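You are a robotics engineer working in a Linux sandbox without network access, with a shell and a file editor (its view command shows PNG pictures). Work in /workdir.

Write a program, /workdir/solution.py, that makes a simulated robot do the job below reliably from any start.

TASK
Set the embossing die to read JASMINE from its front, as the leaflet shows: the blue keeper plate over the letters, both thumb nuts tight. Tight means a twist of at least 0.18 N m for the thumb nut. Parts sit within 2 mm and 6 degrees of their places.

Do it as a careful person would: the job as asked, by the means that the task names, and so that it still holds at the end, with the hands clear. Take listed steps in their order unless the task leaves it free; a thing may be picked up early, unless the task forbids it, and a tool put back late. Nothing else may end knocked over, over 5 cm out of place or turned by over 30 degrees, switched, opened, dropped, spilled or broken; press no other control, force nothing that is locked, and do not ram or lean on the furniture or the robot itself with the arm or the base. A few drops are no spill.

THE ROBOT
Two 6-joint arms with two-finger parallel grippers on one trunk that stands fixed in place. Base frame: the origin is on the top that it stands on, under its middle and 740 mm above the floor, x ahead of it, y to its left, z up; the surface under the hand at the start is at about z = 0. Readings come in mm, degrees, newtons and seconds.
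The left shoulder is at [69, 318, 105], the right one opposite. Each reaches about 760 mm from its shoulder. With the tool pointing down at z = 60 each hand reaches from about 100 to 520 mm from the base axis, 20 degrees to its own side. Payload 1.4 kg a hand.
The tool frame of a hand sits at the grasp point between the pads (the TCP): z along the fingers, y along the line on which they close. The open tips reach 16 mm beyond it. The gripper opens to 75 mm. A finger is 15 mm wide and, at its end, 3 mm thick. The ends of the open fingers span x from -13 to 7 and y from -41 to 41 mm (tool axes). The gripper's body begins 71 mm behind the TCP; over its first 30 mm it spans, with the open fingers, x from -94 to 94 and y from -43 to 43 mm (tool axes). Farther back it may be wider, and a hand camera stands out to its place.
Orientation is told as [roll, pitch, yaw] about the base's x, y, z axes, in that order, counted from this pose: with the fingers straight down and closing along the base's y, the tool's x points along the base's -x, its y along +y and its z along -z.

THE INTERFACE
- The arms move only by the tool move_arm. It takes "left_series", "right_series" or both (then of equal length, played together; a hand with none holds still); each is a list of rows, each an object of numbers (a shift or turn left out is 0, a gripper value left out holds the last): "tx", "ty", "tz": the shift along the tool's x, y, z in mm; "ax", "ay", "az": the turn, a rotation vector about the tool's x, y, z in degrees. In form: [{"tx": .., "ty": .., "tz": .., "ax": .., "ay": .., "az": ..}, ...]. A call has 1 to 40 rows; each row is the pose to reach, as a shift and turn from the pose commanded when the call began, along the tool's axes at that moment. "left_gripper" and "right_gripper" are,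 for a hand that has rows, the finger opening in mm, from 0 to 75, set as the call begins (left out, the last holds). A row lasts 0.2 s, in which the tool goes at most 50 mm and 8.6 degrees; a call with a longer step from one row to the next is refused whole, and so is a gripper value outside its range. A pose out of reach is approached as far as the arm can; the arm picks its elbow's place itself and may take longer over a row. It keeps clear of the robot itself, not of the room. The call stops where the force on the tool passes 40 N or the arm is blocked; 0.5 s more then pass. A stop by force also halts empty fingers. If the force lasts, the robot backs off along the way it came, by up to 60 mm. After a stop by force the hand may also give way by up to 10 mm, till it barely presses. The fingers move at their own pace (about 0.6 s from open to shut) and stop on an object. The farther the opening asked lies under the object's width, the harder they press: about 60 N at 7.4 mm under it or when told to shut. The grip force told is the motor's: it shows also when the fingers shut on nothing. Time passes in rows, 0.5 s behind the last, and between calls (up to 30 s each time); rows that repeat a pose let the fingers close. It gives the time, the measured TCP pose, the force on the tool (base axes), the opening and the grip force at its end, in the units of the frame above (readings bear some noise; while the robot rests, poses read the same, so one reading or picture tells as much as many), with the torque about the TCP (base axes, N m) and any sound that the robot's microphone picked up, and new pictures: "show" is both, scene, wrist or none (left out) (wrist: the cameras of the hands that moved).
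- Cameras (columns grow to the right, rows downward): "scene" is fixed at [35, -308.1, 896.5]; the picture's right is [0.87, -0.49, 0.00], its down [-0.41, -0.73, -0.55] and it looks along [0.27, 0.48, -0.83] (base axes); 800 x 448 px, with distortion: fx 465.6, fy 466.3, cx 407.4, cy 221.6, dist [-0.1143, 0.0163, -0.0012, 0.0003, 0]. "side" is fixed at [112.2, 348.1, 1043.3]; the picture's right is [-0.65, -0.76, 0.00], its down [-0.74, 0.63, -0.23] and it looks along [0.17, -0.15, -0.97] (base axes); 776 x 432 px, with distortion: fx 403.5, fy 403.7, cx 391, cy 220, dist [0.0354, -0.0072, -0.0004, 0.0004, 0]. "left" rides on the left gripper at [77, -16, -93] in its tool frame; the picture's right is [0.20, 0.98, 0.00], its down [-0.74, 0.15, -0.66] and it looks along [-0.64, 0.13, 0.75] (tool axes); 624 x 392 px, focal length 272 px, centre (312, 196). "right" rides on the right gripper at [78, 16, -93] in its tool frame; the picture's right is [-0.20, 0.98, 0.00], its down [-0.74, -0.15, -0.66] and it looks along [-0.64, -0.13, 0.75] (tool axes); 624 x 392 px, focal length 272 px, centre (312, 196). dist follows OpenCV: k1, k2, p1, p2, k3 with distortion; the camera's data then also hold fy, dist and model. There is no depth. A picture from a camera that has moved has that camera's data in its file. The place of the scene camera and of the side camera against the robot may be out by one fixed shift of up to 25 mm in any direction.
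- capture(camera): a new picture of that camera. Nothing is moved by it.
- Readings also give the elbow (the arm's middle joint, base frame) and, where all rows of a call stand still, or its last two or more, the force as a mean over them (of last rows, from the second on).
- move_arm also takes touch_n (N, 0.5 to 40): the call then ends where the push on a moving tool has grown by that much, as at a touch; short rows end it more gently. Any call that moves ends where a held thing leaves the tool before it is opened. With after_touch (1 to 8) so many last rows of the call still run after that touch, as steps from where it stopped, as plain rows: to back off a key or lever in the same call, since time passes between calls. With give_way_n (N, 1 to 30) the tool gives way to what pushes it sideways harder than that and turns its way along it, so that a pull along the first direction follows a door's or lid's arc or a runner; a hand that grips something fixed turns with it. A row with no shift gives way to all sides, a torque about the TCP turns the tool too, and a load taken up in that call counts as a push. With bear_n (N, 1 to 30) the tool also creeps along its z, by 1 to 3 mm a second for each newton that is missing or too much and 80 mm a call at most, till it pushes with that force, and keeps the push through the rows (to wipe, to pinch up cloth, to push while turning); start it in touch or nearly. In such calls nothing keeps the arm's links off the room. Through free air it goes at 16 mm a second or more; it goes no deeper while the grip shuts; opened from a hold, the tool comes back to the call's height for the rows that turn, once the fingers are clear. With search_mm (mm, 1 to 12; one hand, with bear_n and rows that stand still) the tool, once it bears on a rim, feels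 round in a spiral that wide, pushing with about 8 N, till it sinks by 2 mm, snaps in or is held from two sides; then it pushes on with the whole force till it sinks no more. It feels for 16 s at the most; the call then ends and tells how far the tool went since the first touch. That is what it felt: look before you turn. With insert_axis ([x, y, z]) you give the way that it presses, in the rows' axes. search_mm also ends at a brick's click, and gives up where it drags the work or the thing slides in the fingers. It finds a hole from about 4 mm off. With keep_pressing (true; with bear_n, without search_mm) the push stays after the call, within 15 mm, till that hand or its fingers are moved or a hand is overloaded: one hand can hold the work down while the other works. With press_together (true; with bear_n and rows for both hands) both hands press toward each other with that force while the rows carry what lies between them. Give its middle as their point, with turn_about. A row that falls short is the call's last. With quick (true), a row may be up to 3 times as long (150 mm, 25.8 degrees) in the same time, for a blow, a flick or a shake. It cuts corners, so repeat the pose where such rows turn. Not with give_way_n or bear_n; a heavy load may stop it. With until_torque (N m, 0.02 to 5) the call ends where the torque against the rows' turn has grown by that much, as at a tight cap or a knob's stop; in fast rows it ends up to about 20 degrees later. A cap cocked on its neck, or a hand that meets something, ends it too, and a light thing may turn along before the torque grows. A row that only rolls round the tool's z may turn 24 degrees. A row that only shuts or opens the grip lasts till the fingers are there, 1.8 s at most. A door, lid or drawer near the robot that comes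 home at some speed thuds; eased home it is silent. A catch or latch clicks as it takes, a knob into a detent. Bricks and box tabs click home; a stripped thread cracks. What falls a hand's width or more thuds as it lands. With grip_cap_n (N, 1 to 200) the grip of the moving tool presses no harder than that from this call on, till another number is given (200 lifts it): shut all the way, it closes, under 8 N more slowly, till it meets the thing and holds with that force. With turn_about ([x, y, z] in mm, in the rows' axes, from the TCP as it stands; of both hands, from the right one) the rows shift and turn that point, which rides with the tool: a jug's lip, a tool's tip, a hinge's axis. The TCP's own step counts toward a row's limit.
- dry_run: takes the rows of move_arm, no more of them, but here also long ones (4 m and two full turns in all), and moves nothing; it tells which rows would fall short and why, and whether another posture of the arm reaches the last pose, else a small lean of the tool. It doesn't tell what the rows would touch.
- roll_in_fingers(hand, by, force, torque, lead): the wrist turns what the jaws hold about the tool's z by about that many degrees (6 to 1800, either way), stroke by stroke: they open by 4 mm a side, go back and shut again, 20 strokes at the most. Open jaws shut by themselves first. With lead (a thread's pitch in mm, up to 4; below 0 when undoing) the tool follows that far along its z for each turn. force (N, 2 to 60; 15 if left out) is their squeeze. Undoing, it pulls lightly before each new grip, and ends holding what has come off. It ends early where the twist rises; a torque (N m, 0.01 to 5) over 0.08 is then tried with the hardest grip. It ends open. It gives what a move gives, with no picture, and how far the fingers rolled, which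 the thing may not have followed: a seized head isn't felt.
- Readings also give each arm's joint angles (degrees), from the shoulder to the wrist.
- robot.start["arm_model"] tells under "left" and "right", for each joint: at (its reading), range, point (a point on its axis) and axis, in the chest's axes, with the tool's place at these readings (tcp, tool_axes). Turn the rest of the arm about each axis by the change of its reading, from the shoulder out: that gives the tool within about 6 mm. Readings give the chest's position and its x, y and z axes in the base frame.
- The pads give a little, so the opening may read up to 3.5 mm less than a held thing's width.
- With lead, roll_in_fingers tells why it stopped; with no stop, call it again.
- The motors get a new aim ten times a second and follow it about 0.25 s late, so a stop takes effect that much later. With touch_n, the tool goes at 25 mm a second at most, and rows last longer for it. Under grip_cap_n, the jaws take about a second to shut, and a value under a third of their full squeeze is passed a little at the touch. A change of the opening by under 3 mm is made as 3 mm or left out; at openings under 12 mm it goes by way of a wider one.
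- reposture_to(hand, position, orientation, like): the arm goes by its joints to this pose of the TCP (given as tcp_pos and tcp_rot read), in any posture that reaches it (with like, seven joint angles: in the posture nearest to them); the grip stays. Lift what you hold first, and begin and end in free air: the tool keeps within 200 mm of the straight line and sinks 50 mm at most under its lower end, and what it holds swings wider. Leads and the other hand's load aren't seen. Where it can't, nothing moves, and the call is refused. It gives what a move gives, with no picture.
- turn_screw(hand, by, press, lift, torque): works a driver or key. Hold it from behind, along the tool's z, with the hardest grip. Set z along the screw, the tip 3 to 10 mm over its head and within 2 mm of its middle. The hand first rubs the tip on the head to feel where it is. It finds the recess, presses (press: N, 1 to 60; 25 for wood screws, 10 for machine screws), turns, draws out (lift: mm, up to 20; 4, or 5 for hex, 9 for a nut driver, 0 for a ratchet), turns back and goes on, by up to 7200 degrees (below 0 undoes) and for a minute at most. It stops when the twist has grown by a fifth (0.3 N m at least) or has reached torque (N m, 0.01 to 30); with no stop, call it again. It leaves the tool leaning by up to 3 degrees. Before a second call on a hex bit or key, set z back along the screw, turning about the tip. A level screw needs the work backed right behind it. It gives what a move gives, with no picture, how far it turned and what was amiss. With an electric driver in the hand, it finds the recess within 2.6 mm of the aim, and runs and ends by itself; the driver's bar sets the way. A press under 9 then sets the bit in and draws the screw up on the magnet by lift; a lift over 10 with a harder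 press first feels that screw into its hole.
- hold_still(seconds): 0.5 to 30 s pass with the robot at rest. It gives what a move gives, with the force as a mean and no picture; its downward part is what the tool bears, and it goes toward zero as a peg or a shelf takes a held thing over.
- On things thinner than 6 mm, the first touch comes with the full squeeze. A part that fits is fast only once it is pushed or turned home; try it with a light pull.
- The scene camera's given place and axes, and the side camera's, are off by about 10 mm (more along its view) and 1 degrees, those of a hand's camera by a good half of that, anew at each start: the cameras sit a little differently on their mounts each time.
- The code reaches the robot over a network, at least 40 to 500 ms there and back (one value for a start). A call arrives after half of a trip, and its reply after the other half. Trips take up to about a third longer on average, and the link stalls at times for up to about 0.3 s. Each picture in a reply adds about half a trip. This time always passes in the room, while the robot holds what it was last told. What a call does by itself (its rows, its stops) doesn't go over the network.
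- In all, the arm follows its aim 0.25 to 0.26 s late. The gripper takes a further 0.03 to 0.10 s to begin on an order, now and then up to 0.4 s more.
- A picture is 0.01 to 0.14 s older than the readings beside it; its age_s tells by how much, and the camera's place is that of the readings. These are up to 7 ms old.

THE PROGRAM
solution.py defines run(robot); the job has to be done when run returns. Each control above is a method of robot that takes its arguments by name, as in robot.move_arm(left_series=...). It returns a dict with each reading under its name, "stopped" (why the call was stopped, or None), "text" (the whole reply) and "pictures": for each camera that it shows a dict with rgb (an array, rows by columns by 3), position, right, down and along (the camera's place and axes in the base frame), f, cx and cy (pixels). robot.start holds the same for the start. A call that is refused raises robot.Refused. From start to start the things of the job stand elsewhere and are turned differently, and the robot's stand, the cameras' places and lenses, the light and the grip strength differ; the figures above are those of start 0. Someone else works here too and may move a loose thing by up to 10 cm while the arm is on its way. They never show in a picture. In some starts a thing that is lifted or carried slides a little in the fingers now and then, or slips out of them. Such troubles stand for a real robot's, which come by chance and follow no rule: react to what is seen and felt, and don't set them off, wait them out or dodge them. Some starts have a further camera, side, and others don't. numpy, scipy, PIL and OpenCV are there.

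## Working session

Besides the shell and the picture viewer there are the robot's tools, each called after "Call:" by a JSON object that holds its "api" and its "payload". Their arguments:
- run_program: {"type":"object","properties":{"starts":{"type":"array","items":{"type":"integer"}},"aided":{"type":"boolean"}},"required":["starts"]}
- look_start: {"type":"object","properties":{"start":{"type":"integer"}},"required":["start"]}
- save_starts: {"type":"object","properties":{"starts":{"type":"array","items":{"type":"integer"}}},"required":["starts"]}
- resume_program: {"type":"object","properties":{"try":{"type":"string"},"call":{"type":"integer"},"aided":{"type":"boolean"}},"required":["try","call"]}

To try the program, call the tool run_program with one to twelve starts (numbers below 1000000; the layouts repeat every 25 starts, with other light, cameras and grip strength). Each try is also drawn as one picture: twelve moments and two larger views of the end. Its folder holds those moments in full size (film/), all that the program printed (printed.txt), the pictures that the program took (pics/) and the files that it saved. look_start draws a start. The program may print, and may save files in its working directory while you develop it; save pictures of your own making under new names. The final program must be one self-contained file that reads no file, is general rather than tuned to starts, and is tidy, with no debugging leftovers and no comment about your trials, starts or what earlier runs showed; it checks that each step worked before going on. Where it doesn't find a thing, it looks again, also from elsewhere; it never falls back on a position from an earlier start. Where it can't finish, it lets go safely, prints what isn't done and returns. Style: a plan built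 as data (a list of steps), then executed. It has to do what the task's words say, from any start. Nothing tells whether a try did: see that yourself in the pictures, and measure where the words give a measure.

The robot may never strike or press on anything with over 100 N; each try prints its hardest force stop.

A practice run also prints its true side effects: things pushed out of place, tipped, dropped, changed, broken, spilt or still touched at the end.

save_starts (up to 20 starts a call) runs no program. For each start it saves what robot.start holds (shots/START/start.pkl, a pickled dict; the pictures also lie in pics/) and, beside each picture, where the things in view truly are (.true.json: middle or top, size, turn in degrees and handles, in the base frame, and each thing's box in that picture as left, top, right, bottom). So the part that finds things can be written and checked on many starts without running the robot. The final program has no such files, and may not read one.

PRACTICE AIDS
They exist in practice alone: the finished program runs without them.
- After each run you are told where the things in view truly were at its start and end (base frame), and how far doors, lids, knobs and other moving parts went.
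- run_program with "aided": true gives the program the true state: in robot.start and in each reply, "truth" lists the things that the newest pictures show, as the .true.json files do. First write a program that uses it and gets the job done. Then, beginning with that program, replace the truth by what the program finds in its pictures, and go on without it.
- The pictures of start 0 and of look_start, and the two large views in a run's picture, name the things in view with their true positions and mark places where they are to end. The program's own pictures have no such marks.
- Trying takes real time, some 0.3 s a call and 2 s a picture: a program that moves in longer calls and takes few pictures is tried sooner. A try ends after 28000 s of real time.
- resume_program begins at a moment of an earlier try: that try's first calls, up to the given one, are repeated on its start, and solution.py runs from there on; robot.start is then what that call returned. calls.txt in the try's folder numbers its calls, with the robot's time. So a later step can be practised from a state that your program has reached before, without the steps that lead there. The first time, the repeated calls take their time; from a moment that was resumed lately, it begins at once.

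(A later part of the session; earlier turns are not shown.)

```bash
cd /workdir; cat src/32_edges* src/34_shapes* src/35_patterns* src/36_fingers*
```

```text
# ---------------------------------------------------------------- fitting a shape's edges to a picture

LIGHT, GREEN, BLUE, BRASS, ANY = range(5)
CUES = np.array([[0.3, 0.45, 0.25, 0], [-0.6, 1.7, -1.1, 0], [-1, 0, 1, 0], [0.75, 0.15, -0.9, 0.8], [0.3, 0.45, 0.25, 0]])


def edge(a, b, side, cue=LIGHT, step=2.5, weight=1.0):
    """Samples of a straight edge: point, tangent, the way in which the cue rises, cue and weight."""
    a, b = np.array(a, float), np.array(b, float)
    length = norm(b - a)
    count = max(1, int((length - 1.5) / step))
    samples = np.tile([*(a + b) / 2, *(b - a) / length, *side, cue, weight], (count, 1))
    samples[:, :3] += (np.arange(count) - (count - 1) / 2)[:, None] * step * samples[:, 3:6]
    return samples


def rectangle(x0, x1, y0, y1, z, outward, cue=LIGHT, step=2.5, weight=1.0):
    """The four edges of a level rectangle; the cue rises outward (1) or inward (-1)."""
    corners = [(x0, y0, z), (x1, y0, z), (x1, y1, z), (x0, y1, z)]
    sides = outward * np.array([(0, -1, 0), (1, 0, 0), (0, 1, 0), (-1, 0, 0)])
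    return np.vstack([edge(corners[k], corners[(k + 1) % 4], sides[k], cue, step, weight) for k in range(4)])


def circle(x, radius, z, outward, cue, count=24, weight=1.0):
    angles = np.arange(count) * 2 * np.pi / count
    return np.array([[x + radius * c, radius * s, z, -s, c, 0, outward * c, outward * s, 0, cue, weight]
                     for c, s in zip(np.cos(angles), np.sin(angles))])


def flanks(x, radius, z0, z1, eye, outward, cue, step=2.0, weight=1.0):
    """The two outlines of an upright cylinder, seen from eye."""
    toward = np.arctan2(eye[1], eye[0] - x)
    spread = np.arccos(min(1.0, radius / max(np.hypot(eye[1], eye[0] - x), 1e-6)))
    ways = [np.array([np.cos(toward + s * spread), np.sin(toward + s * spread), 0]) for s in (-1, 1)]
    return np.vstack([edge(radius * w + (x, 0, z0), radius * w + (x, 0, z1), outward * w, cue, step, weight)
                      for w in ways])


def behind_boxes(points, eye, boxes, margin=-0.05):
    """Which points are hidden from the eye by boxes (x0, x1, y0, y1, z0, z1)."""
    boxes = np.asarray(boxes, float).reshape(-1, 3, 2)
    rays = eye - points
    rays = np.where(np.abs(rays) < 1e-9, 1e-9, rays)[:, None]
    a, b = (boxes[:, :, 0] - margin - points[:, None]) / rays, (boxes[:, :, 1] + margin - points[:, None]) / rays
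    enter, leave = np.minimum(a, b).max(-1), np.maximum(a, b).min(-1)
    return ((enter < leave) & (leave > 0) & (enter < 1)).any(1)


def seek_edges(view, samples, reach):
    """For edge samples in the camera's axes: the pixels where the edge truly lies, its normals there,
    how plain it is, and how many pixels long a millimetre of it is."""
    at = view.pixels(samples[:, :3])
    along = 10 * (view.pixels(samples[:, :3] + 0.1 * samples[:, 3:6]) - at)
    lengths = np.linalg.norm(along, axis=1) + 1e-12
    along /= lengths[:, None]
    normals = along[:, ::-1] * (1, -1)
    rising = ((view.pixels(samples[:, :3] + 0.1 * samples[:, 6:9]) - at) * normals).sum(1)
    normals *= np.where(rising < 0, -1, 1)[:, None]
    offsets = np.arange(-int(2 * reach) - 2, int(2 * reach) + 3) / 2
    lines = at[:, None] + offsets[None, :, None] * normals[:, None]
    colours = sum(view.sample(view.soft, lines + shift * along[:, None]) for shift in (-1.5, -0.5, 0.5, 1.5)) / 4
    cues = samples[:, 9].astype(int)
    profiles = (colours * CUES[cues][:, None]).sum(-1)
    slopes = (profiles[:, 2:] - profiles[:, :-2]) / (colours[..., :3].mean((1, 2))[:, None] + 25)
    slopes[cues == ANY] = np.abs(slopes[cues == ANY])
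    offsets = offsets[2:-2]
    before, middle, after = slopes[:, :-2], slopes[:, 1:-1], slopes[:, 2:]
    peaks = np.where((middle >= before) & (middle > after), np.maximum(middle, 0), 0)
    pick = np.argmax(np.sqrt(peaks) * np.exp(-0.5 * (offsets / reach) ** 2), 1)
    rows = np.arange(len(pick))
    a, b, c = before[rows, pick], middle[rows, pick], after[rows, pick]
    distance = offsets[pick] + 0.25 * np.clip((a - c) / np.minimum(a - 2 * b + c, -1e-9), -1, 1)
    return at + normals * distance[:, None], normals, peaks[rows, pick], lengths


def edge_strength(view, samples, shifts):
    """How plainly edge samples in the base frame show after each of these shifts."""
    at = samples[:, :3] + shifts[:, None]
    high, low = (view.sample(view.soft, view.project(at + s * samples[:, 6:9])) for s in (1.3, -1.3))
    rise = ((high - low) * CUES[samples[:, 9].astype(int)]).sum(-1) / (high + low + 50)[..., :3].mean(-1)
    rise = np.where(samples[:, 9] == ANY, np.abs(rise), rise)
    return ((np.clip(10 * rise, -1, 1) - 0.3) * samples[:, 10] * view.looks("clear", at)).sum(1)


def placed(samples, p):
    result = samples.copy()
    result[:, :3] = apply(p, samples[:, :3])
    result[:, 3:6], result[:, 6:9] = samples[:, 3:6] @ p[:3, :3].T, samples[:, 6:9] @ p[:3, :3].T
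    return result


class Fit:
    """A fitted pose with its information matrix (shift and turn about its origin, base axes),
    the share of edge samples that agree, and their number."""

    def __init__(self, where, information, share, count):
        self.pose, self.information, self.share, self.count = where, information, share, count

    def merit(self):
        return self.count * (2 - 1 / max(self.share, 0.05)) if self.count else -np.inf


def fit(views, shape, guess, spread, reaches=(7, 5, 3.5, 2.5, 2), hidden=None, noise=0.5, start=(0, 0, 0)):
    """Move a shape onto its edges in the views, starting at a point of its guessed pose. shape(eye, view) gives
    the edge samples seen from eye, spread tells how far off the guess may be, hidden(points, eye) what is hidden."""
    prior = np.diag(1 / np.asarray(spread, float) ** 2) if np.ndim(spread) == 1 else spread
    where, information, agree = guess @ pose(start), np.zeros((6, 6)), np.zeros(0)
    for reach in reaches:
        found = []
        for view in views:
            eye = view.camera[:3, 3]
            samples = shape(apply(inverse(where), eye), view)
            points = apply(where, samples[:, :3])
            keep = view.looks("clear", points) > 0.99
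            if hidden is not None:
                keep &= ~hidden(points, eye)
            if keep.sum() > 3:
                samples = samples[keep]
                targets, normals, plain, lengths = seek_edges(view, placed(samples, inverse(view.camera) @ where), reach)
                found.append((view, samples[:, :3], targets, normals, samples[:, 10] * ramp(plain, 0.012, 0.06), lengths))
        if not found:
            break
        weights, lengths = (np.concatenate([f[k] for f in found]) for k in (4, 5))
        for _ in range(4):
            misses, slopes = [], []
            for view, points, targets, across, _, _ in found:
                points = apply(where, points)
                at = view.project(points)
                misses.append(((targets - at) * across).sum(1))
                slope = np.stack([((view.project(points + 0.01 * axis) - at) * across).sum(1) * 100
                                  for axis in np.eye(3)], 1)
                slopes.append(np.c_[slope, np.radians(np.cross(points - where[:3, 3], slope))])
            misses, slopes = np.concatenate(misses), np.vstack(slopes)
            trust = weights * np.minimum(lengths / 1.5, 1.5) / (1 + (misses / (0.1 + 0.22 * reach)) ** 2) ** 1.5 / noise ** 2
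            information = slopes.T @ (slopes * trust[:, None])
            step = np.linalg.solve(information + prior, slopes.T @ (trust * misses) + prior @ gap(where, guess))
            where = moved(where, step)
        agree = (np.abs(misses) < 0.8) & (weights > 0.1)
    return Fit(where, information, float(agree.mean()) if len(agree) else 0.0, int(agree.sum()))


# ---------------------------------------------------------------- the shapes of the parts and of the fingers

# The die: origin in the middle of its top, x from the first pocket to the last, its front at -y.
DIE_TOP, DIE_HALF, BEVEL = 24.0, (126.0, 31.9), 0.6
LUG = (149.7, 15.4, -18.4)  # the end, the half width and the top of the lugs by which it is bolted down
POCKETS, POCKET_DEPTH = [20.0 * k for k in range(-3, 4)], 10.0
MOUTH, THROAT = (8.92, 12.9, 0.0), (8.32, 12.4, -1.15)  # half sizes and heights of a pocket's chamfer
STUDS, STUD_RADIUS, STUD_HEIGHT = (-106.0, 106.0), 3.85, 26.0


def die_boxes():
    (length, width), (a, b, _) = DIE_HALF, MOUTH
    walls = [-length] + [x + s * a for x in POCKETS for s in (-1, 1)] + [length]
    return ([(-length, length, -width, width, -DIE_TOP, -POCKET_DEPTH)]
            + [(-length, length, y0, y1, -POCKET_DEPTH - 1, 0) for y0, y1 in ((-width, -b), (b, width))]
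            + [(x0, x1, -b - 1, b + 1, -POCKET_DEPTH - 1, 0) for x0, x1 in zip(walls[::2], walls[1::2])])


def pocket_edges(eye):
    """The rim of each pocket and, on the walls that face the eye, the foot of the chamfer and of the wall."""
    (a, b, _), (c, d, z) = MOUTH, THROAT
    rims = np.vstack([rectangle(x - a, x + a, -b, b, 0, 1) for x in POCKETS])
    walls = np.vstack([rectangle(x - c, x + c, -d, d, level, way, weight=weight)
                       for x in POCKETS for level, way, weight in ((z, 1, 1), (-POCKET_DEPTH, -1, 0.5))])
    slant = ((walls[:, :3] - eye) * walls[:, 6:9]).sum(1) * np.where(walls[:, 2] == z, 1, -1)
    return np.vstack([rims, walls[slant > np.where(walls[:, 2] == z, 0.5, 0.05) * eye[2]]])


def die_shape(eye, view):
    eye = eye + BEVEL * UP
    (length, width), parts = DIE_HALF, [pocket_edges(eye)]
    for k, side in enumerate([(0, -1, 0), (1, 0, 0), (0, 1, 0), (-1, 0, 0)]):
        corners = [(-length, -width), (length, -width), (length, width), (-length, width)]
        (x0, y0), (x1, y1) = corners[k], corners[(k + 1) % 4]
        facing = np.dot(side, eye - (x0, y0, 0)) > 0
        parts.append(edge((x0, y0, 0), (x1, y1, 0), side, ANY if facing else GREEN, 3.0))
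        if facing and side[0] == 0:
            parts.append(edge((x0, y0, 2 * BEVEL - DIE_TOP), (x1, y1, 2 * BEVEL - DIE_TOP), side, ANY, 4.0, 0.5))
    (end, half, z), sides = LUG, [(0, -1, 0), (1, 0, 0), (0, 1, 0)]
    corners = [(length, -half, z), (end, -half, z), (end, half, z), (length, half, z)]
    for turn in (np.eye(3), rot(180 * UP)):
        parts += [edge(turn @ a, turn @ b, -turn @ side, step=2.0) for a, b, side in zip(corners, corners[1:], sides)]
    samples = np.vstack(parts)
    posts = [(x - 5, x + 5, -5, 5, 0, STUD_HEIGHT + 1) for x in STUDS]
    samples = placed(samples[~behind_boxes(samples[:, :3], eye, die_boxes() + posts)], pose(-BEVEL * UP))
    return np.vstack([samples] + [flanks(x, STUD_RADIUS, 4, STUD_HEIGHT - 1, eye, 1, ANY) for x in STUDS])


# A letter block: origin in the middle of its sole, x to the letter's right, y to its top.
BLOCK_BOXES = [(-8, 8, -12, 12, 0, 8.3), (-8, 8, -9, 9, 7, 26)]
BLOCK_SECTION = [(-12, 0), (12, 0), (12, 8.3), (9, 8.3), (9, 26), (-9, 26), (-9, 8.3), (-12, 8.3)]
LETTER_TOP, STROKE = 28.85, 1.3
STROKES = {
    "J": [[(-0.8, 6.2), (4.3, 6.2), (4.3, -2.5), (3, -5.2), (0, -6.2), (-3, -5.2), (-4.5, -2.5)]],
    "A": [[(-5.2, -6.2), (0, 6.2), (5.2, -6.2)], [(-3.4, -2), (3.4, -2)]],
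    "S": [[(4.3, 4), (2.5, 5.8), (0, 6.2), (-3, 5.5), (-4.4, 3.3), (-3, 1), (3, -1), (4.4, -3.3), (3, -5.5),
           (0, -6.2), (-2.5, -5.8), (-4.3, -4)]],
    "M": [[(-5.2, -6.2), (-5.2, 6.2), (0, -2), (5.2, 6.2), (5.2, -6.2)]],
    "I": [[(-2.6, 6.2), (2.6, 6.2)], [(0, 6.2), (0, -6.2)], [(-2.6, -6.2), (2.6, -6.2)]],
    "N": [[(-4.6, -6.2), (-4.6, 6.2), (4.6, -6.2), (4.6, 6.2)]],
    "E": [[(4.3, 6.2), (-4.5, 6.2), (-4.5, -6.2), (4.3, -6.2)], [(-4.5, 0), (3, 0)]],
    "T": [[(-5, 6.2), (5, 6.2)], [(0, 6.2), (0, -6.2)]],
    "O": [[(5.2 * np.cos(a), 6.2 * np.sin(a)) for a in np.linspace(0, 2 * np.pi, 13)]],
    "L": [[(-4, 6.2), (-4, -6.2), (4.3, -6.2)]],
}


def stroke_ends(letter):
    return np.array([(a, b) for line in STROKES[letter] for a, b in zip(line, line[1:])], float)


def stroke_distance(letter, points):
    ends = stroke_ends(letter)
    way, to = ends[:, 1] - ends[:, 0], points[:, None, :2] - ends[:, 0]
    along = np.clip((to * way).sum(-1) / (way * way).sum(-1), 0, 1)
    return np.linalg.norm(to - along[..., None] * way, axis=-1).min(1)


def letter_edges(letter, eye):
    """The outline of a raised letter, on the sides that face away from the eye."""
    parts = []
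    for a, b in stroke_ends(letter):
        across = np.r_[(b - a)[::-1] * (1, -1), 0] / norm(b - a)
        for side in (across, -across):
            weight = 0.7 if side @ eye < 0.25 * eye[2] else 0.15
            parts.append(edge((*a, LETTER_TOP) + STROKE * side, (*b, LETTER_TOP) + STROKE * side, -side,
                              step=1.8, weight=weight))
    samples = np.vstack(parts)
    return samples[stroke_distance(letter, samples) > STROKE - 0.1]


def block_shape(letter=None, outline=LIGHT):
    corners = list(zip(BLOCK_SECTION, BLOCK_SECTION[1:] + BLOCK_SECTION[:1]))
    normals = [np.array([0, z1 - z0, y0 - y1]) / np.hypot(z1 - z0, y1 - y0) for (y0, z0), (y1, z1) in corners]

    def shape(eye, view):
        parts = []
        for k, ((y0, z0), (y1, z1)) in enumerate(corners):
            seen, seen_before = (normals[n] @ (eye - (0, y0, z0)) > 0 for n in (k, k - 1))
            if seen and seen_before:
                parts.append(edge((-8, y0, z0), (8, y0, z0), normals[k] - normals[k - 1], ANY, 2, 0.4))
            elif seen != seen_before and k not in (3, 6):
                parts.append(edge((-8, y0, z0), (8, y0, z0), normals[k - 1 if seen else k], outline, 2))
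            for x in (-8, 8):
                end_seen = x * eye[0] > 64
                if seen != end_seen:
                    parts.append(edge((x, y0, z0), (x, y1, z1), normals[k] if end_seen else (x / 8, 0, 0), outline, 2))
                elif seen:
                    parts.append(edge((x, y0, z0), (x, y1, z1), normals[k] - (x / 8, 0, 0), ANY, 2, 0.3))
        samples = np.vstack(parts)
        samples = samples[~behind_boxes(samples[:, :3], eye, BLOCK_BOXES + [(-4.5, 4.5, -6, 6, 26.5, LETTER_TOP)])]
        return np.vstack([samples, letter_edges(letter, eye)]) if letter and eye[2] > 40 else samples
    return shape


# The keeper plate and the thumb nut: origin in the middle of the underside.
PLATE_HALF, PLATE_TOP, WINDOW_HALF, PLATE_HOLE = (123.6, 23.4), 7.9, (69.6, 10.3), 4.3
PLATE_BOXES = [(-123.6, 123.6, -23.4, -10.3, 0, 7.9), (-123.6, 123.6, 10.3, 23.4, 0, 7.9),
               (-123.6, -69.6, -11, 11, 0, 7.9), (69.6, 123.6, -11, 11, 0, 7.9)]
NUT_RADIUS, NUT_HUB, NUT_TOP, NUT_HOLE, HUB_RADIUS = 14.2, 6.3, 18.0, 4.0, 9.0


def plate_shape(eye, view):
    parts = []
    for (a, b), outward in ((PLATE_HALF, 1), (WINDOW_HALF, -1)):
        corners = [(-a, -b), (a, -b), (a, b), (-a, b), (-a, -b)]
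        for p, q, side in zip(corners, corners[1:], outward * np.array([(0, -1, 0), (1, 0, 0), (0, 1, 0), (-1, 0, 0)])):
            facing = side @ (eye - (*p, 0)) > 0
            z = 0.3 if facing else PLATE_TOP
            parts.append(edge((*p, z), (*q, z), -side, BLUE, 3))
            if facing:
                parts.append(edge((*p, PLATE_TOP), (*q, PLATE_TOP), -side, ANY, 3, 0.3))
    samples = np.vstack(parts)
    samples = samples[~behind_boxes(samples[:, :3], eye, PLATE_BOXES)]
    return np.vstack([samples] + [circle(x, PLATE_HOLE, PLATE_TOP, 1, ANY, 16) for x in STUDS])


def nut_shape(eye, view):
    way = 1 if eye[2] > 12 else -1
    face, back = (circle(0, NUT_RADIUS, z, -1, BRASS, 36) for z in (NUT_TOP, NUT_HUB)[::way])
    near = ((eye - face[:, :3]) * face[:, 6:9]).sum(1) < 0
    face[:, 8], back[:, 8], face[near, 9:] = -way, way, (ANY, 0.4)
    parts = [face, back[near], flanks(0, NUT_RADIUS, NUT_HUB, NUT_TOP, eye, -1, BRASS)]
    if abs(eye[2]) > 0.3 * norm(eye):
        parts.append(circle(0, NUT_HOLE, NUT_TOP * (way > 0), 1, ANY, 16))
    hub = np.vstack([circle(0, HUB_RADIUS, 0, -1, ANY), flanks(0, HUB_RADIUS, 0, NUT_HUB, eye, -1, ANY)])
    return np.vstack(parts + [hub] * bool(eye[2] < 0.3 * norm(eye)))


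# How a part can lie on a level top: its turn, the height of its middle, and the grasps that it takes to stand it up.
MIDDLES = {"block": 15.0, "nut": 12.0, "plate": 4.0}
STANCES = {"block": [((0, 0, 0), 15, 0), ((0, 90, 0), 8, 1), ((99.6, 0, 0), 10.7, 1), ((180, 0, 0), 15, 2)],
           "nut": [((0, 0, 0), 12, 0), ((50.5, 0, 0), 14.6, 1), ((90, 0, 0), 14.2, 1), ((180, 0, 0), 6, 2)]}


def lying(kind, axes, middle):
    """A part's pose with these axes and its middle at a point."""
    return pose(middle - MIDDLES[kind] * axes[..., 2], axes)


# ---------------------------------------------------------------- how the things look from afar

def leaflet_line(z, x0, x1):
    """Points across the leaning leaflet at one height, on both sides of its middle."""
    xs = np.arange(x0, x1, 6.0)
    return grid(np.r_[-xs, xs], [(z - 133) * 0.49], z)


def letter_pattern(letter):
    points = patch(7, 8, LETTER_TOP, step=0.7)
    distance = stroke_distance(letter, points)
    return [("ink", 1, points[distance < 1]), ("ink", -1, points[distance > 2])]


PATTERNS = {
    "die": [("grey", 0.6, patch(122, 29, -2)), ("grey", 0.1, patch(138, 10, -19, hole=(128, 99))),
            ("table", 0.35, patch(120, 56, -14, hole=(999, 40))), ("table", 0.15, patch(168, 40, -14, hole=(150, 99))),
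            ("table", -0.5, patch(122, 29, -2)), ("grey", -0.2, patch(120, 50, -14, hole=(999, 38)))],
    "tray": [("grey", 0.45, patch(136, 64, 10)), ("table", -0.5, patch(136, 64, 10)),
             ("table", 0.55, patch(160, 87, 7, hole=(146, 73))), ("dark", 0.2, patch(105, 40, 20))],
    "plate": [("blue", 0.8, patch(122, 22, 8, hole=(74, 12))), ("blue", -0.3, patch(66, 4, 6)),
              ("blue", -0.6, patch(142, 44, 6, hole=(130, 31))), ("table", 0.2, patch(142, 48, -4, hole=(132, 36)))],
    "nut": [("brass", 0.7, ring(4, 12, 14)), ("brass", -0.7, ring(24, 32, 10)), ("table", 0.3, ring(24, 36, 10))],
    "block": [("dark", 0.8, patch(7, 8, 24, step=1.5)), ("ink", 1, patch(5, 6, LETTER_TOP, step=1.5)),
              ("dark", -0.6, ring(24, 30, 14)), ("ink", -1, ring(11, 16, LETTER_TOP))],
    "fallen block": [("dark", 1, ring(0, 9, 0)), ("dark", -1, ring(24, 32, 0))],
    "fallen nut": [("brass", 1, ring(0, 9, 0)), ("brass", -1, ring(24, 32, 0))],
    "leaflet": [("paper", 0.2, leaflet_line(z, 0, 205)) for z in (8, 70, 135, 200, 259)]
               + [("paper", -0.1, leaflet_line(z, 218, 250)) for z in (40, 135, 230)]
               + [("paper", -0.25, leaflet_line(282, 0, 205)), ("table", 0.25, leaflet_line(-14, 0, 205))],
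    **{letter: letter_pattern(letter) for letter in STROKES},
}
LEVELS = {"die": (DIE_TOP,), "tray": (0,), "plate": (14, 0), "nut": (0,), "block": (2,), "leaflet": (0,)}


# A finger: tool axes, y counted outward from its pad.
FINGER_OUTER = np.array([(6.64, 2.81, 14.13), (6.87, 5.53, -2.5), (7.54, 6.8, -12.32), (8.39, 22.75, -52.81)])
FINGER_BACK = np.array([(1.06, 0, 16.45), (-4.84, 0, 16.2), (-17.47, 0, 2.12), (-38.35, 1.29, -21.89),
                        (-53.33, 2.24, -38.79)])
FINGER_FRONT = np.array([(7.13, 0, 14.15), (8.11, 0.08, -0.23), (0.79, 1.27, -29.58), (0.38, 2.69, -58.04)])
FINGER_TIP = np.array([5.91, 1.0, 16.23])


def finger_shape(eye, view):
    parts = []
    for side in (-1, 1):
        inner = FINGER_BACK if side * eye[1] < view.opening / 2 else FINGER_FRONT
        samples = np.vstack([edge(a, b, (0, way, 0), step=2.0) for line, way in ((FINGER_OUTER, 1), (inner, -1))
                             for a, b in zip(line, line[1:])] + [[*FINGER_TIP, 0, 1, 0, -0.6, 0, 0.8, LIGHT, 3]])
        samples[:, 1] += view.opening / 2
        samples[:, [1, 4, 7]] *= side
        parts.append(samples)
    return np.vstack(parts)


def mask_fingers(view, mount, opening):
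    """Strike the gripper's own pixels from a hand camera's view."""
    base = [(x, y, -66) for x in (9, -90) for y in (2, 24)]
    finger = np.vstack([FINGER_OUTER, FINGER_BACK, FINGER_FRONT, FINGER_TIP, base]) + (0, opening / 2, 0)
    body = [(x, y, z) for x in (-94, 14) for y in (-50, 50) for z in (-64, -95)]
    for points in (finger, finger * (1, -1, 1), body):
        view.strike(view.pixels(apply(inverse(mount), points)))
    view.clear = cv2.erode(view.clear, np.ones((7, 7), np.uint8))
    view.clear[[0, 1, -2, -1]] = view.clear[:, [0, 1, -2, -1]] = 0


def find_mount(views, told):
    """The hand camera's true place on the tool, from the outline of the fingers."""
    across, along = np.arange(-22, 23, 1.5), np.arange(-30, 31, 3)
    shifts = np.stack(np.meshgrid(across, across, along), -1).reshape(-1, 3)
    score = 0
    for view in views[:2]:
        samples = placed(finger_shape(told[:3, 3], view)[::2], inverse(told))
        light = np.log(view.soft[..., :3].mean(2) + 10)
        outside, inside = (view.sample(light, view.pixels(samples[:, :3] + s * samples[:, 6:9] + shifts[:, None]))
                           for s in (1.5, -1.5))
        score = score + np.clip(outside - inside, -0.5, 0.5).sum(1)
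    for view in views:
        view.camera = told
    lever = np.eye(6)
    lever[:3, 3:] = np.radians(np.cross(np.eye(3), told[:3, 3]).T)
    prior = lever.T @ np.diag(1 / np.array([10, 10, 10, 0.6, 0.6, 0.6]) ** 2) @ lever
    result = fit(views, finger_shape, pose(told[:3, :3] @ shifts[np.argmax(score)]), prior, (7, 6, 5, 4, 3, 2, 2))
    return inverse(result.pose) @ told, result.share
```

```bash
cd /workdir; cat src/40_room* src/50_hand*
```

```text
# ---------------------------------------------------------------- the things on the bench, and room to move

SOLIDS = {
    "die": [(-126, 126, -32, 32, -DIE_TOP, 0), (-150, 150, -16, 16, -DIE_TOP, -12)]
           + [(x - 4, x + 4, -4, 4, 0, STUD_HEIGHT) for x in STUDS],
    "tray": [(-140, 140, -68, 68, 0, 4)] + [(-140, 140, y - 3, y + 3, 0, 14) for y in (-65, 65)]
            + [(x - 3, x + 3, -68, 68, 0, 14) for x in (-137, 137)],
    "block": [(-8, 8, -12, 12, 0, 8.3), (-8, 8, -9, 9, 7, 29)],
    "rest": [(-91, 91, -7, 7, 0, 14)] + [(x - 6, x + 6, -36, 36, 0, 14) for x in (-85, 85)],
    "plate": PLATE_BOXES,
    "nut": [(-13.5, 13.5, -13.5, 13.5, 0, NUT_TOP)],
    "leaflet": [(-210, 210, 0.49 * z - 64, 127 - 0.2 * z, z, z + 19) for z in range(0, 266, 19)],
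    "pole": [(-42, 42, -42, 42, 0, 75), (-22, 22, -22, 22, 0, 900)],
}
# Balls (x, y, z, radius) that cover a finger, y counted outward from its pad, and the rest of the hand.
FINGER_BALLS = np.array([(x, y, z, r) for xs, y, z, r in (
    ((4.5, -3), 1.5, 14.3, 2), ((4, -4, -11), 2.3, 6, 3), ((3, -8, -19), 3, -4, 4), ((2, -13, -27), 4, -15, 5.5),
    ((0, -19, -37), 7, -28, 8), ((-3, -26, -48), 10, -43, 11), ((-5, -30, -56, -80), 11, -60, 14)) for x in xs])
HAND_BALLS = np.array([(x, y, -82, 13) for x in (-77, -53, -29, -5) for y in (-35, 35)]
                      + [(x, y, -98, 27) for x in (-66, -20) for y in (-16, 16)]
                      + [(-44, 0, -130, 42), (-44, 0, -170, 45), (25, 0, -108, 20), (52, 0, -106, 20)]
                      + [(84, y, -95, 11.5) for y in (-20, 0, 20)] + [(72, y, -108, 19) for y in (-15, 15)], float)
LINK_BALLS = [(1, (0, 0, z), 52) for z in (66, 132, 198)] + [(2, (0, 0, 0), 58)] \
    + [(2, (x, 0, 60), 50) for x in (45, 95, 145, 195, 245)] + [(3, (60, 0, 0), 52)]


class Thing:
    """Something on the bench. Its margin tells how far off its pose may be."""

    def __init__(self, kind, where, margin=0.0, letter=None):
        self.kind, self.pose, self.margin, self.letter = kind, where, margin, letter
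        self.seat = None  # its place on the die, once it is there
        self.fallen = False  # it may lie any way up, and on top of other things

    def __str__(self):
        return f"letter {self.letter or 'block'}" if self.kind == "block" else self.kind

    @property
    def toppled(self):
        return self.fallen and self.kind in STANCES

    @property
    def middle(self):
        return apply(self.pose, MIDDLES[self.kind] * UP)

    def balls(self):
        """Balls that cover the thing while it is carried."""
        if self.kind == "plate":
            return np.array([(x, y, 4, 6) for x in np.linspace(-119, 119, 13) for y in (-19, 19)])
        return np.array([(0, 0, 9, 13.0), (0, 0, 19 if self.kind == "block" else 9, 12)])

    def distance(self, points):
        boxes = np.array(SOLIDS[self.kind], float).reshape(-1, 3, 2)
        outside = np.abs(apply(inverse(self.pose), points)[..., None, :] - boxes.mean(2)) - np.ptp(boxes, axis=2) / 2
        distances = np.linalg.norm(np.maximum(outside, 0), axis=-1) + np.minimum(outside.max(-1), 0)
        return distances.min(-1) - self.margin

    def shape(self, held=False):
        if self.kind == "block":
            return block_shape(None if self.fallen else self.letter, ANY if held else LIGHT)
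        return {"die": die_shape, "plate": plate_shape, "nut": nut_shape}[self.kind]

    def hides(self, points, eye):
        local = inverse(self.pose)
        return behind_boxes(apply(local, points), apply(local, eye), SOLIDS[self.kind], 0.5)


def corners_of(boxes):
    return np.array([corner for box in boxes for corner in itertools.product(*np.reshape(box, (3, 2)))])


def apart(thing, other):
    return norm(thing.pose[:2, 3] - other.pose[:2, 3])


def arm_balls(links, tools, opening, extra=()):
    """Centres and radii of balls that cover an arm; extra balls ride with its tool."""
    finger = FINGER_BALLS + (0, opening / 2, 0, 0)
    hand = np.vstack([finger, finger * (1, -1, 1, 1), HAND_BALLS, *extra])
    centres = [apply(tools, hand[:, :3])] + [apply(links[k], at)[:, None] for k, at, _ in LINK_BALLS]
    return np.concatenate(centres, 1), np.r_[hand[:, 3], [radius for _, _, radius in LINK_BALLS]]


def clearance(centres, radii, things, others=None, wary=0.0, enough=60.0):
    """For each set of balls: how far it keeps from the bench top, the things and other balls; wary swells the things."""
    free = np.minimum(centres[..., 2] - radii, enough)
    for thing in things:
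        extent = norm(np.abs(np.reshape(SOLIDS[thing.kind], (-1, 3, 2))).max((0, 2))) + thing.margin + enough
        near = np.linalg.norm(centres - thing.pose[:3, 3], axis=-1) - radii < extent
        if near.any():
            free[near] = np.minimum(free[near], thing.distance(centres[near]) - radii[np.nonzero(near)[1]] - wary)
    for centre, radius in zip(*others) if others else ():
        free = np.minimum(free, np.linalg.norm(centres - centre, axis=-1) - radii - radius)
    return free.min(1)


def between(a, b, step):
    return np.linspace(a, b, int(np.abs(b - a).max() / step) + 2)


def shortest_way(nodes, passable):
    """The cheapest chain of passable joint-space legs from the first node to the last, or None."""
    costs = np.linalg.norm((nodes[:, None] - nodes) * (1, 1, 0.8, 0.5, 0.4, 0.25), axis=-1) + 4
    checked = set()
    for _ in range(400):
        total, before = dijkstra(costs, indices=0, return_predecessors=True)
        if not np.isfinite(total[-1]):
            return None
        chain = [len(nodes) - 1]
        while chain[0]:
            chain.insert(0, before[chain[0]])
        for leg in zip(chain, chain[1:]):
            if leg not in checked and not passable(nodes[leg[0]], nodes[leg[1]]):
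                costs[leg] = np.inf
                break
            checked.add(leg)
        else:
            return nodes[chain]
    return None


# ---------------------------------------------------------------- one arm and its hand

# What is wrong with an arm's readings: six joint offsets, six sags, six plays,
# an offset of the tool, and a shift of the base.
ERROR_MEAN = np.r_[np.zeros(12), -0.2, np.zeros(14)]
ERROR_SPREAD = np.array([1.5, 1.5, 2, 3.5, 3, 2.5, 0.01, 0.6, 0.6, 0.8, 0.8, 0.4,
                         0.15, 0.1, 0.1, 0.1, 0.15, 0.15, 1.2, 1.2, 1.5, 0.5, 0.5, 0.5, 5, 5, 0.5])
LAG = np.array([0.2, 0.7, 0.5, 0.45, 0.3, 0.4])  # how far friction keeps the joints behind their command
TREMOR = np.array([0.3, 0.7, -0.7, 0.55, 0.4, 0.5])  # a shake of the joints that just overcomes it
STIFFNESS = np.array([80, 80, 80, 10, 10, 10]) * np.radians(1000)  # N mm a degree
WEIGHTS = {"block": 0.4, "nut": 0.7, "plate": 1.85}


class Trouble(Exception):
    """A step did not go as it should."""


class Unreachable(Trouble):
    """An arm cannot get to a pose, and has not set out."""


def levers(side, joints, point=(0, 0, 0)):
    """The torque on each joint from a unit weight at a point of the tool."""
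    links = link_poses(side, joints)
    return np.stack([(apply(link, axis) - link[..., :3, 3]) * np.cross(UP, apply(links[-1], point) - link[..., :3, 3])
                     for link, axis in zip(links, joint_layout(side)[1])], -2).sum(-1)


def joint_errors(side, joints, errors, push=0.0):
    return errors[..., :6] + errors[..., 6:12] * levers(side, joints) / 300 + errors[..., 12:18] * push


def true_tool(side, joints, errors, push=0.0):
    tool = link_poses(side, joints + joint_errors(side, joints, errors, push))[-1] @ nudge(errors[..., 18:24])
    return shifted(tool, errors[..., 24:])


def camera_of(picture):
    return pose(picture["position"], Rotation.from_matrix(
        np.array([picture[k] for k in ("right", "down", "along")]).T).as_matrix())


class Hand:
    """Moves an arm in true poses, and keeps track of its readings, its command and what it holds."""

    def __init__(self, robot, side, things):
        self.robot, self.side, self.things = robot, side, things
        self.other, self.load, self.hold = None, None, None
        self.parked, self.doubt = False, 4.0  # doubt: by how many degrees the tool may be misread
        self.errors, self.command, self.anchored = ERROR_MEAN, None, False
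        self.note(robot.start)
        self.command = self.reading
        self.mount = self.told_mount = inverse(self.reading) @ camera_of(robot.start["pictures"][side])
        self.goal, self.open_view = self.tool, View(robot.start["pictures"][side])
        mask_fingers(self.open_view, self.mount, 75)

    def note(self, reply):
        def told(name):
            return reply[f"{self.side}_{name}"]
        self.reply, self.width, self.force = reply, told("gripper_width"), np.array(told("wrist_force"))
        self.torque = np.array(told("wrist_torque"))
        axes = Rotation.from_euler("xyz", told("tcp_rot"), degrees=True).as_matrix() @ TOOL_DOWN
        self.reading = pose(told("tcp_pos"), axes)
        self.joints = solve_joints(self.side, self.reading)
        if not np.isfinite(self.joints).all():
            self.joints = np.delete(np.array(told("joint angles"), float), 2)
        self.push = np.zeros(6) if self.command is None else np.nan_to_num(
            np.tanh((solve_joints(self.side, self.command) - self.joints) / 0.3))

    @property
    def tool(self):
        return true_tool(self.side, self.joints, self.errors, self.push)

    @property
    def base(self):
        return joint_layout(self.side)[0][0]

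    def aim(self, tool):
        """The joint readings at which the tool truly has this pose."""
        joints = solve_joints(self.side, shifted(tool, -self.errors[24:]) @ inverse(nudge(self.errors[18:24])))
        return joints - joint_errors(self.side, joints - self.errors[:6], self.errors)

    # -------- what is possible

    def balls(self, joints, opening=None, loaded=True):
        load = self.load if loaded else None
        extra = [np.c_[apply(self.hold, load.balls()[:, :3]), load.balls()[:, 3]]] if load else []
        joints = np.atleast_2d(joints)
        return arm_balls(link_poses(self.side, joints + self.errors[:6]), true_tool(self.side, joints, self.errors),
                         self.width if opening is None else opening, extra)

    def room(self, joints, opening=None, ignore=(), alone=False, wary=0.0):
        """How far the arm keeps from everything, in each of these postures; alone leaves out the other arm and the load."""
        centres, radii = self.other.balls(self.other.joints)
        others = None if alone else (centres[0][radii > 18], radii[radii > 18] + 25)
        things = [thing for thing in self.things if thing not in (self.load, self.other.load, *ignore)]
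        return clearance(*self.balls(joints, opening, not alone), things, others, wary)

    def sees(self, tools, points):
        """For each pose of the tool: the share of the points that its camera has in view past the open fingers."""
        pixels = self.open_view.pixels(apply(inverse(tools @ self.mount), points))
        return View.sample(self.open_view.clear, pixels).mean(1)

    def leeway(self, joints):
        """How many degrees each posture keeps from the ends of the joints' ranges and from a straight elbow."""
        limits = JOINT_LIMITS + np.array([0, 0, 17, 0, 8, 0])[:, None] * (1, 0) - np.eye(6)[4][:, None] * (0, 8)
        return np.nan_to_num(np.minimum(joints - limits[:, 0], limits[:, 1] - joints).min(-1), nan=-99)

    def eased(self, tool, slack=0.0):
        """The pose or, to bring it within reach, one that leans a little or lies up to slack mm nearer."""
        outward = rot((0, 0, np.degrees(np.arctan2(*(tool[:2, 3] - self.base[:2])[::-1]))))[:, 0]
        back, lean, _ = grid(np.linspace(0, slack, 7), (0, 3, -3, 6, -6, 10, -10), 0).T
        tools = moved(tool, np.c_[np.outer(-back, outward), np.outer(lean, np.cross(outward, UP))])
        return tools[np.argmin(back / 5 + np.abs(lean) + 20 * np.maximum(2 - self.leeway(self.aim(tools)), 0))]

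    def way_to(self, goal):
        """Postures that lead from the present one to the goal without coming close to anything."""
        ends = np.array([self.joints, goal])
        tools, rooms = true_tool(self.side, ends, self.errors), self.room(ends)

        def passable(a, b, wanted=22):
            postures = between(a, b, 1.2)
            away = np.linalg.norm(link_poses(self.side, postures)[-1][:, None, :3, 3]
                                  - link_poses(self.side, ends)[-1][:, :3, 3], axis=-1)
            return (self.room(postures) >= np.minimum((rooms - 1.5 + wanted * away / 180).min(1), wanted)).all()

        if passable(*ends):
            return ends
        nodes = []
        for tool, joints in zip(tools, ends):
            inward = (self.base - tool[:3, 3]) * (1, 1, 0)
            steps = [up * UP + back * inward / norm(inward) for up in (30, 70, 140, 230) for back in (0, 60, 140)]
            steps += [shift + 30 * UP for shift in grid((-70, 0, 70), (-70, 0, 70), 0)]
            nodes += list(self.aim(shifted(tool, steps)))
            nodes += [(joints[0], *bend, 90, joints[5])
                      for bend in ((-25, 135, 60), (-10, 90, 70), (15, 55, 70), (-15, 65, 65), (-30, 70, 45))]
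        nodes = np.vstack([nodes, np.random.default_rng(0).uniform(
            (ends[:, 0].min() - 25, -35, 45, 0, 70, -90), (ends[:, 0].max() + 25, 45, 145, 85, 110, 90), (60, 6))])
        nodes = nodes[self.leeway(nodes) > 2]
        nodes = np.vstack([ends[0], nodes[self.room(nodes) > min(0, rooms.min())], goal])
        for wanted in (22, 7):
            way = shortest_way(nodes, functools.partial(passable, wanted=wanted))
            if way is not None:
                return way
        raise Unreachable(f"the {self.side} arm finds no free way")

    # -------- moving

    def play(self, poses, opening=None, may_stop=False, **options):
        """Run rows through these poses, which are given as the arm reads them."""
        self.anchor()
        if opening is not None:
            options[f"{self.side}_gripper"] = float(opening)
        ends = np.concatenate([self.command[None], poses])
        parts = (np.linalg.norm(gap(ends[:-1], ends[1:]).reshape(-1, 2, 3), axis=2) / (48, 8.3)).max(1) // 1 + 1
        poses = [moved(a, gap(a, b) * (k + 1) / n) for a, b, n in zip(ends, ends[1:], parts) for k in range(int(n))]
        for first in range(0, len(poses), 40):
            part = np.array(poses[first:first + 40])
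            steps = inverse(self.command) @ part
            rows = [dict(zip(("tx", "ty", "tz", "ax", "ay", "az"), row))
                    for row in np.c_[steps[:, :3, 3], rot_vector(steps)].tolist()]
            reply = self.robot.move_arm(**{f"{self.side}_series": rows}, **options)
            self.command = part[-1]
            self.note(reply)
            if reply["stopped"] or "out of reach" in reply["text"]:
                self.anchored = False
            if reply["stopped"]:
                if not may_stop:
                    raise Trouble(f"the {self.side} arm was stopped: {reply['stopped']}")
                return reply["stopped"]
        return None

    def anchor(self):
        """After a call that fell short: command the pose that is read, so that the command is known again."""
        if not self.anchored:
            angles = Rotation.from_matrix(self.reading[:3, :3] @ TOOL_DOWN).as_euler("xyz", degrees=True)
            self.command = self.reading
            with contextlib.suppress(self.robot.Refused):
                self.note(self.robot.reposture_to(hand=self.side, position=self.reading[:3, 3].tolist(),
                                                  orientation=angles.tolist(), like=self.reply[f"{self.side}_joint angles"]))
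                self.anchored = True

    def drive(self, postures, press=0.0, **options):
        """One row for each posture, commanded so that the soft joints bear the load and press down with press."""
        if self.load:
            postures = postures - WEIGHTS[self.load.kind] * levers(self.side, postures, self.hold[:3, 3]) / STIFFNESS
        postures = postures + press * levers(self.side, postures, TIP) / STIFFNESS
        return self.play(link_poses(self.side, postures)[-1], **options)

    def follow(self, postures, step=30.0, **options):
        """Move through postures, with rows of at most step mm that start and end gently and lead the friction."""
        postures = np.vstack([between(a, b, 0.5)[:-1] for a, b in zip(postures, postures[1:])] + [postures[-1]])
        poses = link_poses(self.side, postures)[-1]
        gaps = gap(poses[:-1], poses[1:])
        length = np.r_[0, np.cumsum(np.maximum.reduce([
            np.linalg.norm(gaps[:, :3], axis=1) / step, np.linalg.norm(gaps[:, 3:], axis=1) / 7,
            np.abs(np.diff(postures, axis=0)).max(1) / 8]))]
        count = int(length[-1]) + 2
        marks = np.clip((np.arange(count + 1) - 0.5) / (count - 1), 0, 1) * length[-1]
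        rows = np.stack([np.interp(marks, length, postures[:, k]) for k in range(6)], 1)
        leads = itertools.accumulate(np.diff(rows, axis=0), lambda lead, change: np.clip(lead + 4 * change, -LAG, LAG),
                                     initial=np.zeros(6))
        return self.drive(rows[1:] + np.array(list(leads))[1:], **options)

    def travel(self, tool, parking=False, **options):
        """Move the tool to a pose by a free way, with the other arm parked."""
        goal = self.aim(tool)
        if self.leeway(goal) < 0:
            raise Unreachable(f"the {self.side} arm cannot reach that far")
        if not parking:
            self.other.park()
        self.goal, self.parked = tool, False
        self.follow(self.way_to(goal), 25.0 if self.load else 40.0, **options)
        if not self.anchored or np.abs(self.joints - goal).max() > 2.5:
            self.anchored = False
            self.follow(np.array([self.joints, goal]), 10.0)

    def park(self):
        """Draw the arm back to its own side."""
        if not self.parked:
            postures = np.array([(-swing, -18, 108, 65, 90, 0) for swing in (50, 70, 90, 110)], float)
            best = postures[np.argmax(self.room(postures, 75, alone=True))]
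            self.travel(true_tool(self.side, best, self.errors), parking=True)
            self.parked = True

    def line(self, start, end, count):
        postures = self.aim(moved(start, np.linspace(0, 1, count + 1)[:, None] * gap(start, end)))
        if self.leeway(postures[1:]).min() < -1.5:
            raise Unreachable(f"the {self.side} arm cannot reach that far")
        return np.where(np.isfinite(postures), postures, self.joints)

    def glide(self, tool, step=10.0, **options):
        """Move the tool in a straight line."""
        postures = self.line(self.tool, tool, int(norm(gap(self.tool, tool)) / 8) + 1)
        self.goal = tool
        return self.follow(postures, step, **options)

    def rise(self, height, step=8.0, **options):
        self.glide(self.eased(shifted(self.tool, height * UP)), step, **options)

    def settle(self, tool, within=1.0, height=1.5, tries=4):
        """Bring the tool to a pose close by: a dying tremor shakes off the joints' friction."""
        tremor = np.r_[np.linspace(2.4, 0.7, 11) * (-1) ** np.arange(11), 0][:, None] * TREMOR
        aim = tool
        for attempt in range(tries):
            miss = gap(self.tool, tool)
            if norm(miss[:2]) < within and abs(miss[2]) < height and norm(miss[3:]) < within:
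                break
            aim = moved(aim, 0.8 * miss) if attempt else aim
            self.drive(self.line(self.tool, aim, 1)[-1] + tremor)
        self.goal = tool

    def grip(self, opening, **options):
        self.anchor()
        self.play([self.command] * 2, opening, **options)

    def look(self):
        self.anchor()
        self.play([self.command], show="wrist")
        view = View(self.reply["pictures"][self.side], self.tool @ self.mount)
        view.opening = self.width
        mask_fingers(view, self.mount, self.width)
        return view

    def look_from(self, tool):
        self.travel(tool, opening=75)
        if self.mount is self.told_mount:
            self.learn_mount()
        return self.look()

    def learn_mount(self):
        """Find the camera's place on the tool, from the fingers nearly shut and open."""
        views = []
        for opening in (16, 75):
            self.grip(opening)
            views.insert(0, self.look())
            views[0].clear[:] = 1
        mount, share = find_mount(views, self.told_mount)
        self.mount = mount if share > 0.4 else self.told_mount.copy()


class Calibration:
    """Learns the arms' errors from sightings of things that lie level at a known height, and of the fixed die."""

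    def __init__(self, hands):
        self.hands, self.sightings, self.die = hands, [], None

    def add(self, hand, found, height, is_die=False):
        if sum(s[0] is hand and s[3] == is_die and norm(s[1] - hand.joints) < 6 for s in self.sightings) >= 2:
            return
        lever = np.eye(6)
        lever[:3, 3:] = np.radians(np.cross(np.eye(3), found.pose[:3, 3] - hand.tool[:3, 3]).T)
        spread = 6 * np.linalg.inv(found.information + np.eye(6) / 400) \
            + lever @ np.diag(np.array([0.5, 0.5, 0.6, 0.2, 0.2, 0.2]) ** 2) @ lever.T
        if not is_die:
            spread += np.diag([1e6, 1e6, 0, 0, 0, 1e6])
        elif self.die is None:
            self.die = np.r_[found.pose[:2, 3], yaw_of(found.pose)]
        self.sightings.append((hand, hand.joints, hand.push, is_die, inverse(hand.tool) @ found.pose,
                               flat(*found.pose[:2, 3], height, yaw_of(found.pose)),
                               np.linalg.inv(np.linalg.cholesky(spread))))
        self.solve()

    def turn_die(self):
        """The die turns out to stand the other way round."""
        half_turn = flat(0, 0, 0, 180)
        self.die[2] += 180
        self.sightings = [(*s[:4], s[4] @ half_turn, s[5] @ half_turn, s[6]) for s in self.sightings]

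    def misses(self, errors, dies):
        result = []
        for k, hand in enumerate(self.hands):
            own = [s[1:] for s in self.sightings if s[0] is hand]
            if own:
                joints, push, is_die, seen, level, weight = map(np.array, zip(*own))
                seen = true_tool(hand.side, joints, errors[:, k, None], push) @ seen
                result.append((weight @ gap(np.where(is_die[:, None, None], dies, level), seen)[..., None])[..., 0])
        return np.concatenate(result, 1)

    def solve(self):
        state = np.r_[self.hands[0].errors, self.hands[1].errors, np.zeros(3) if self.die is None else self.die]
        mean, prior = np.r_[ERROR_MEAN, ERROR_MEAN, state[-3:]], np.r_[ERROR_SPREAD, ERROR_SPREAD, [1e3] * 3] ** -2.0
        for turn in range(4):
            states = state + np.vstack([0 * state, 0.01 * np.eye(len(state))])
            misses = self.misses(states[:, :-3].reshape(len(states), 2, -1),
                                 flat(states[:, -3], states[:, -2], DIE_TOP, states[:, -1])[:, None])
            trust = np.repeat(1 / (1 + (misses[0] ** 2).sum(1) / (12 if turn else 400)), 6)
            slopes = (misses[1:] - misses[0]).reshape(len(state), -1) * 100
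            state = state + np.linalg.solve((slopes * trust) @ slopes.T + np.diag(prior),
                                            prior * (mean - state) - slopes @ (trust * misses[0].ravel()))
        self.hands[0].errors, self.hands[1].errors = state[:-3].reshape(2, -1)
        self.die = None if self.die is None else state[-3:]
```

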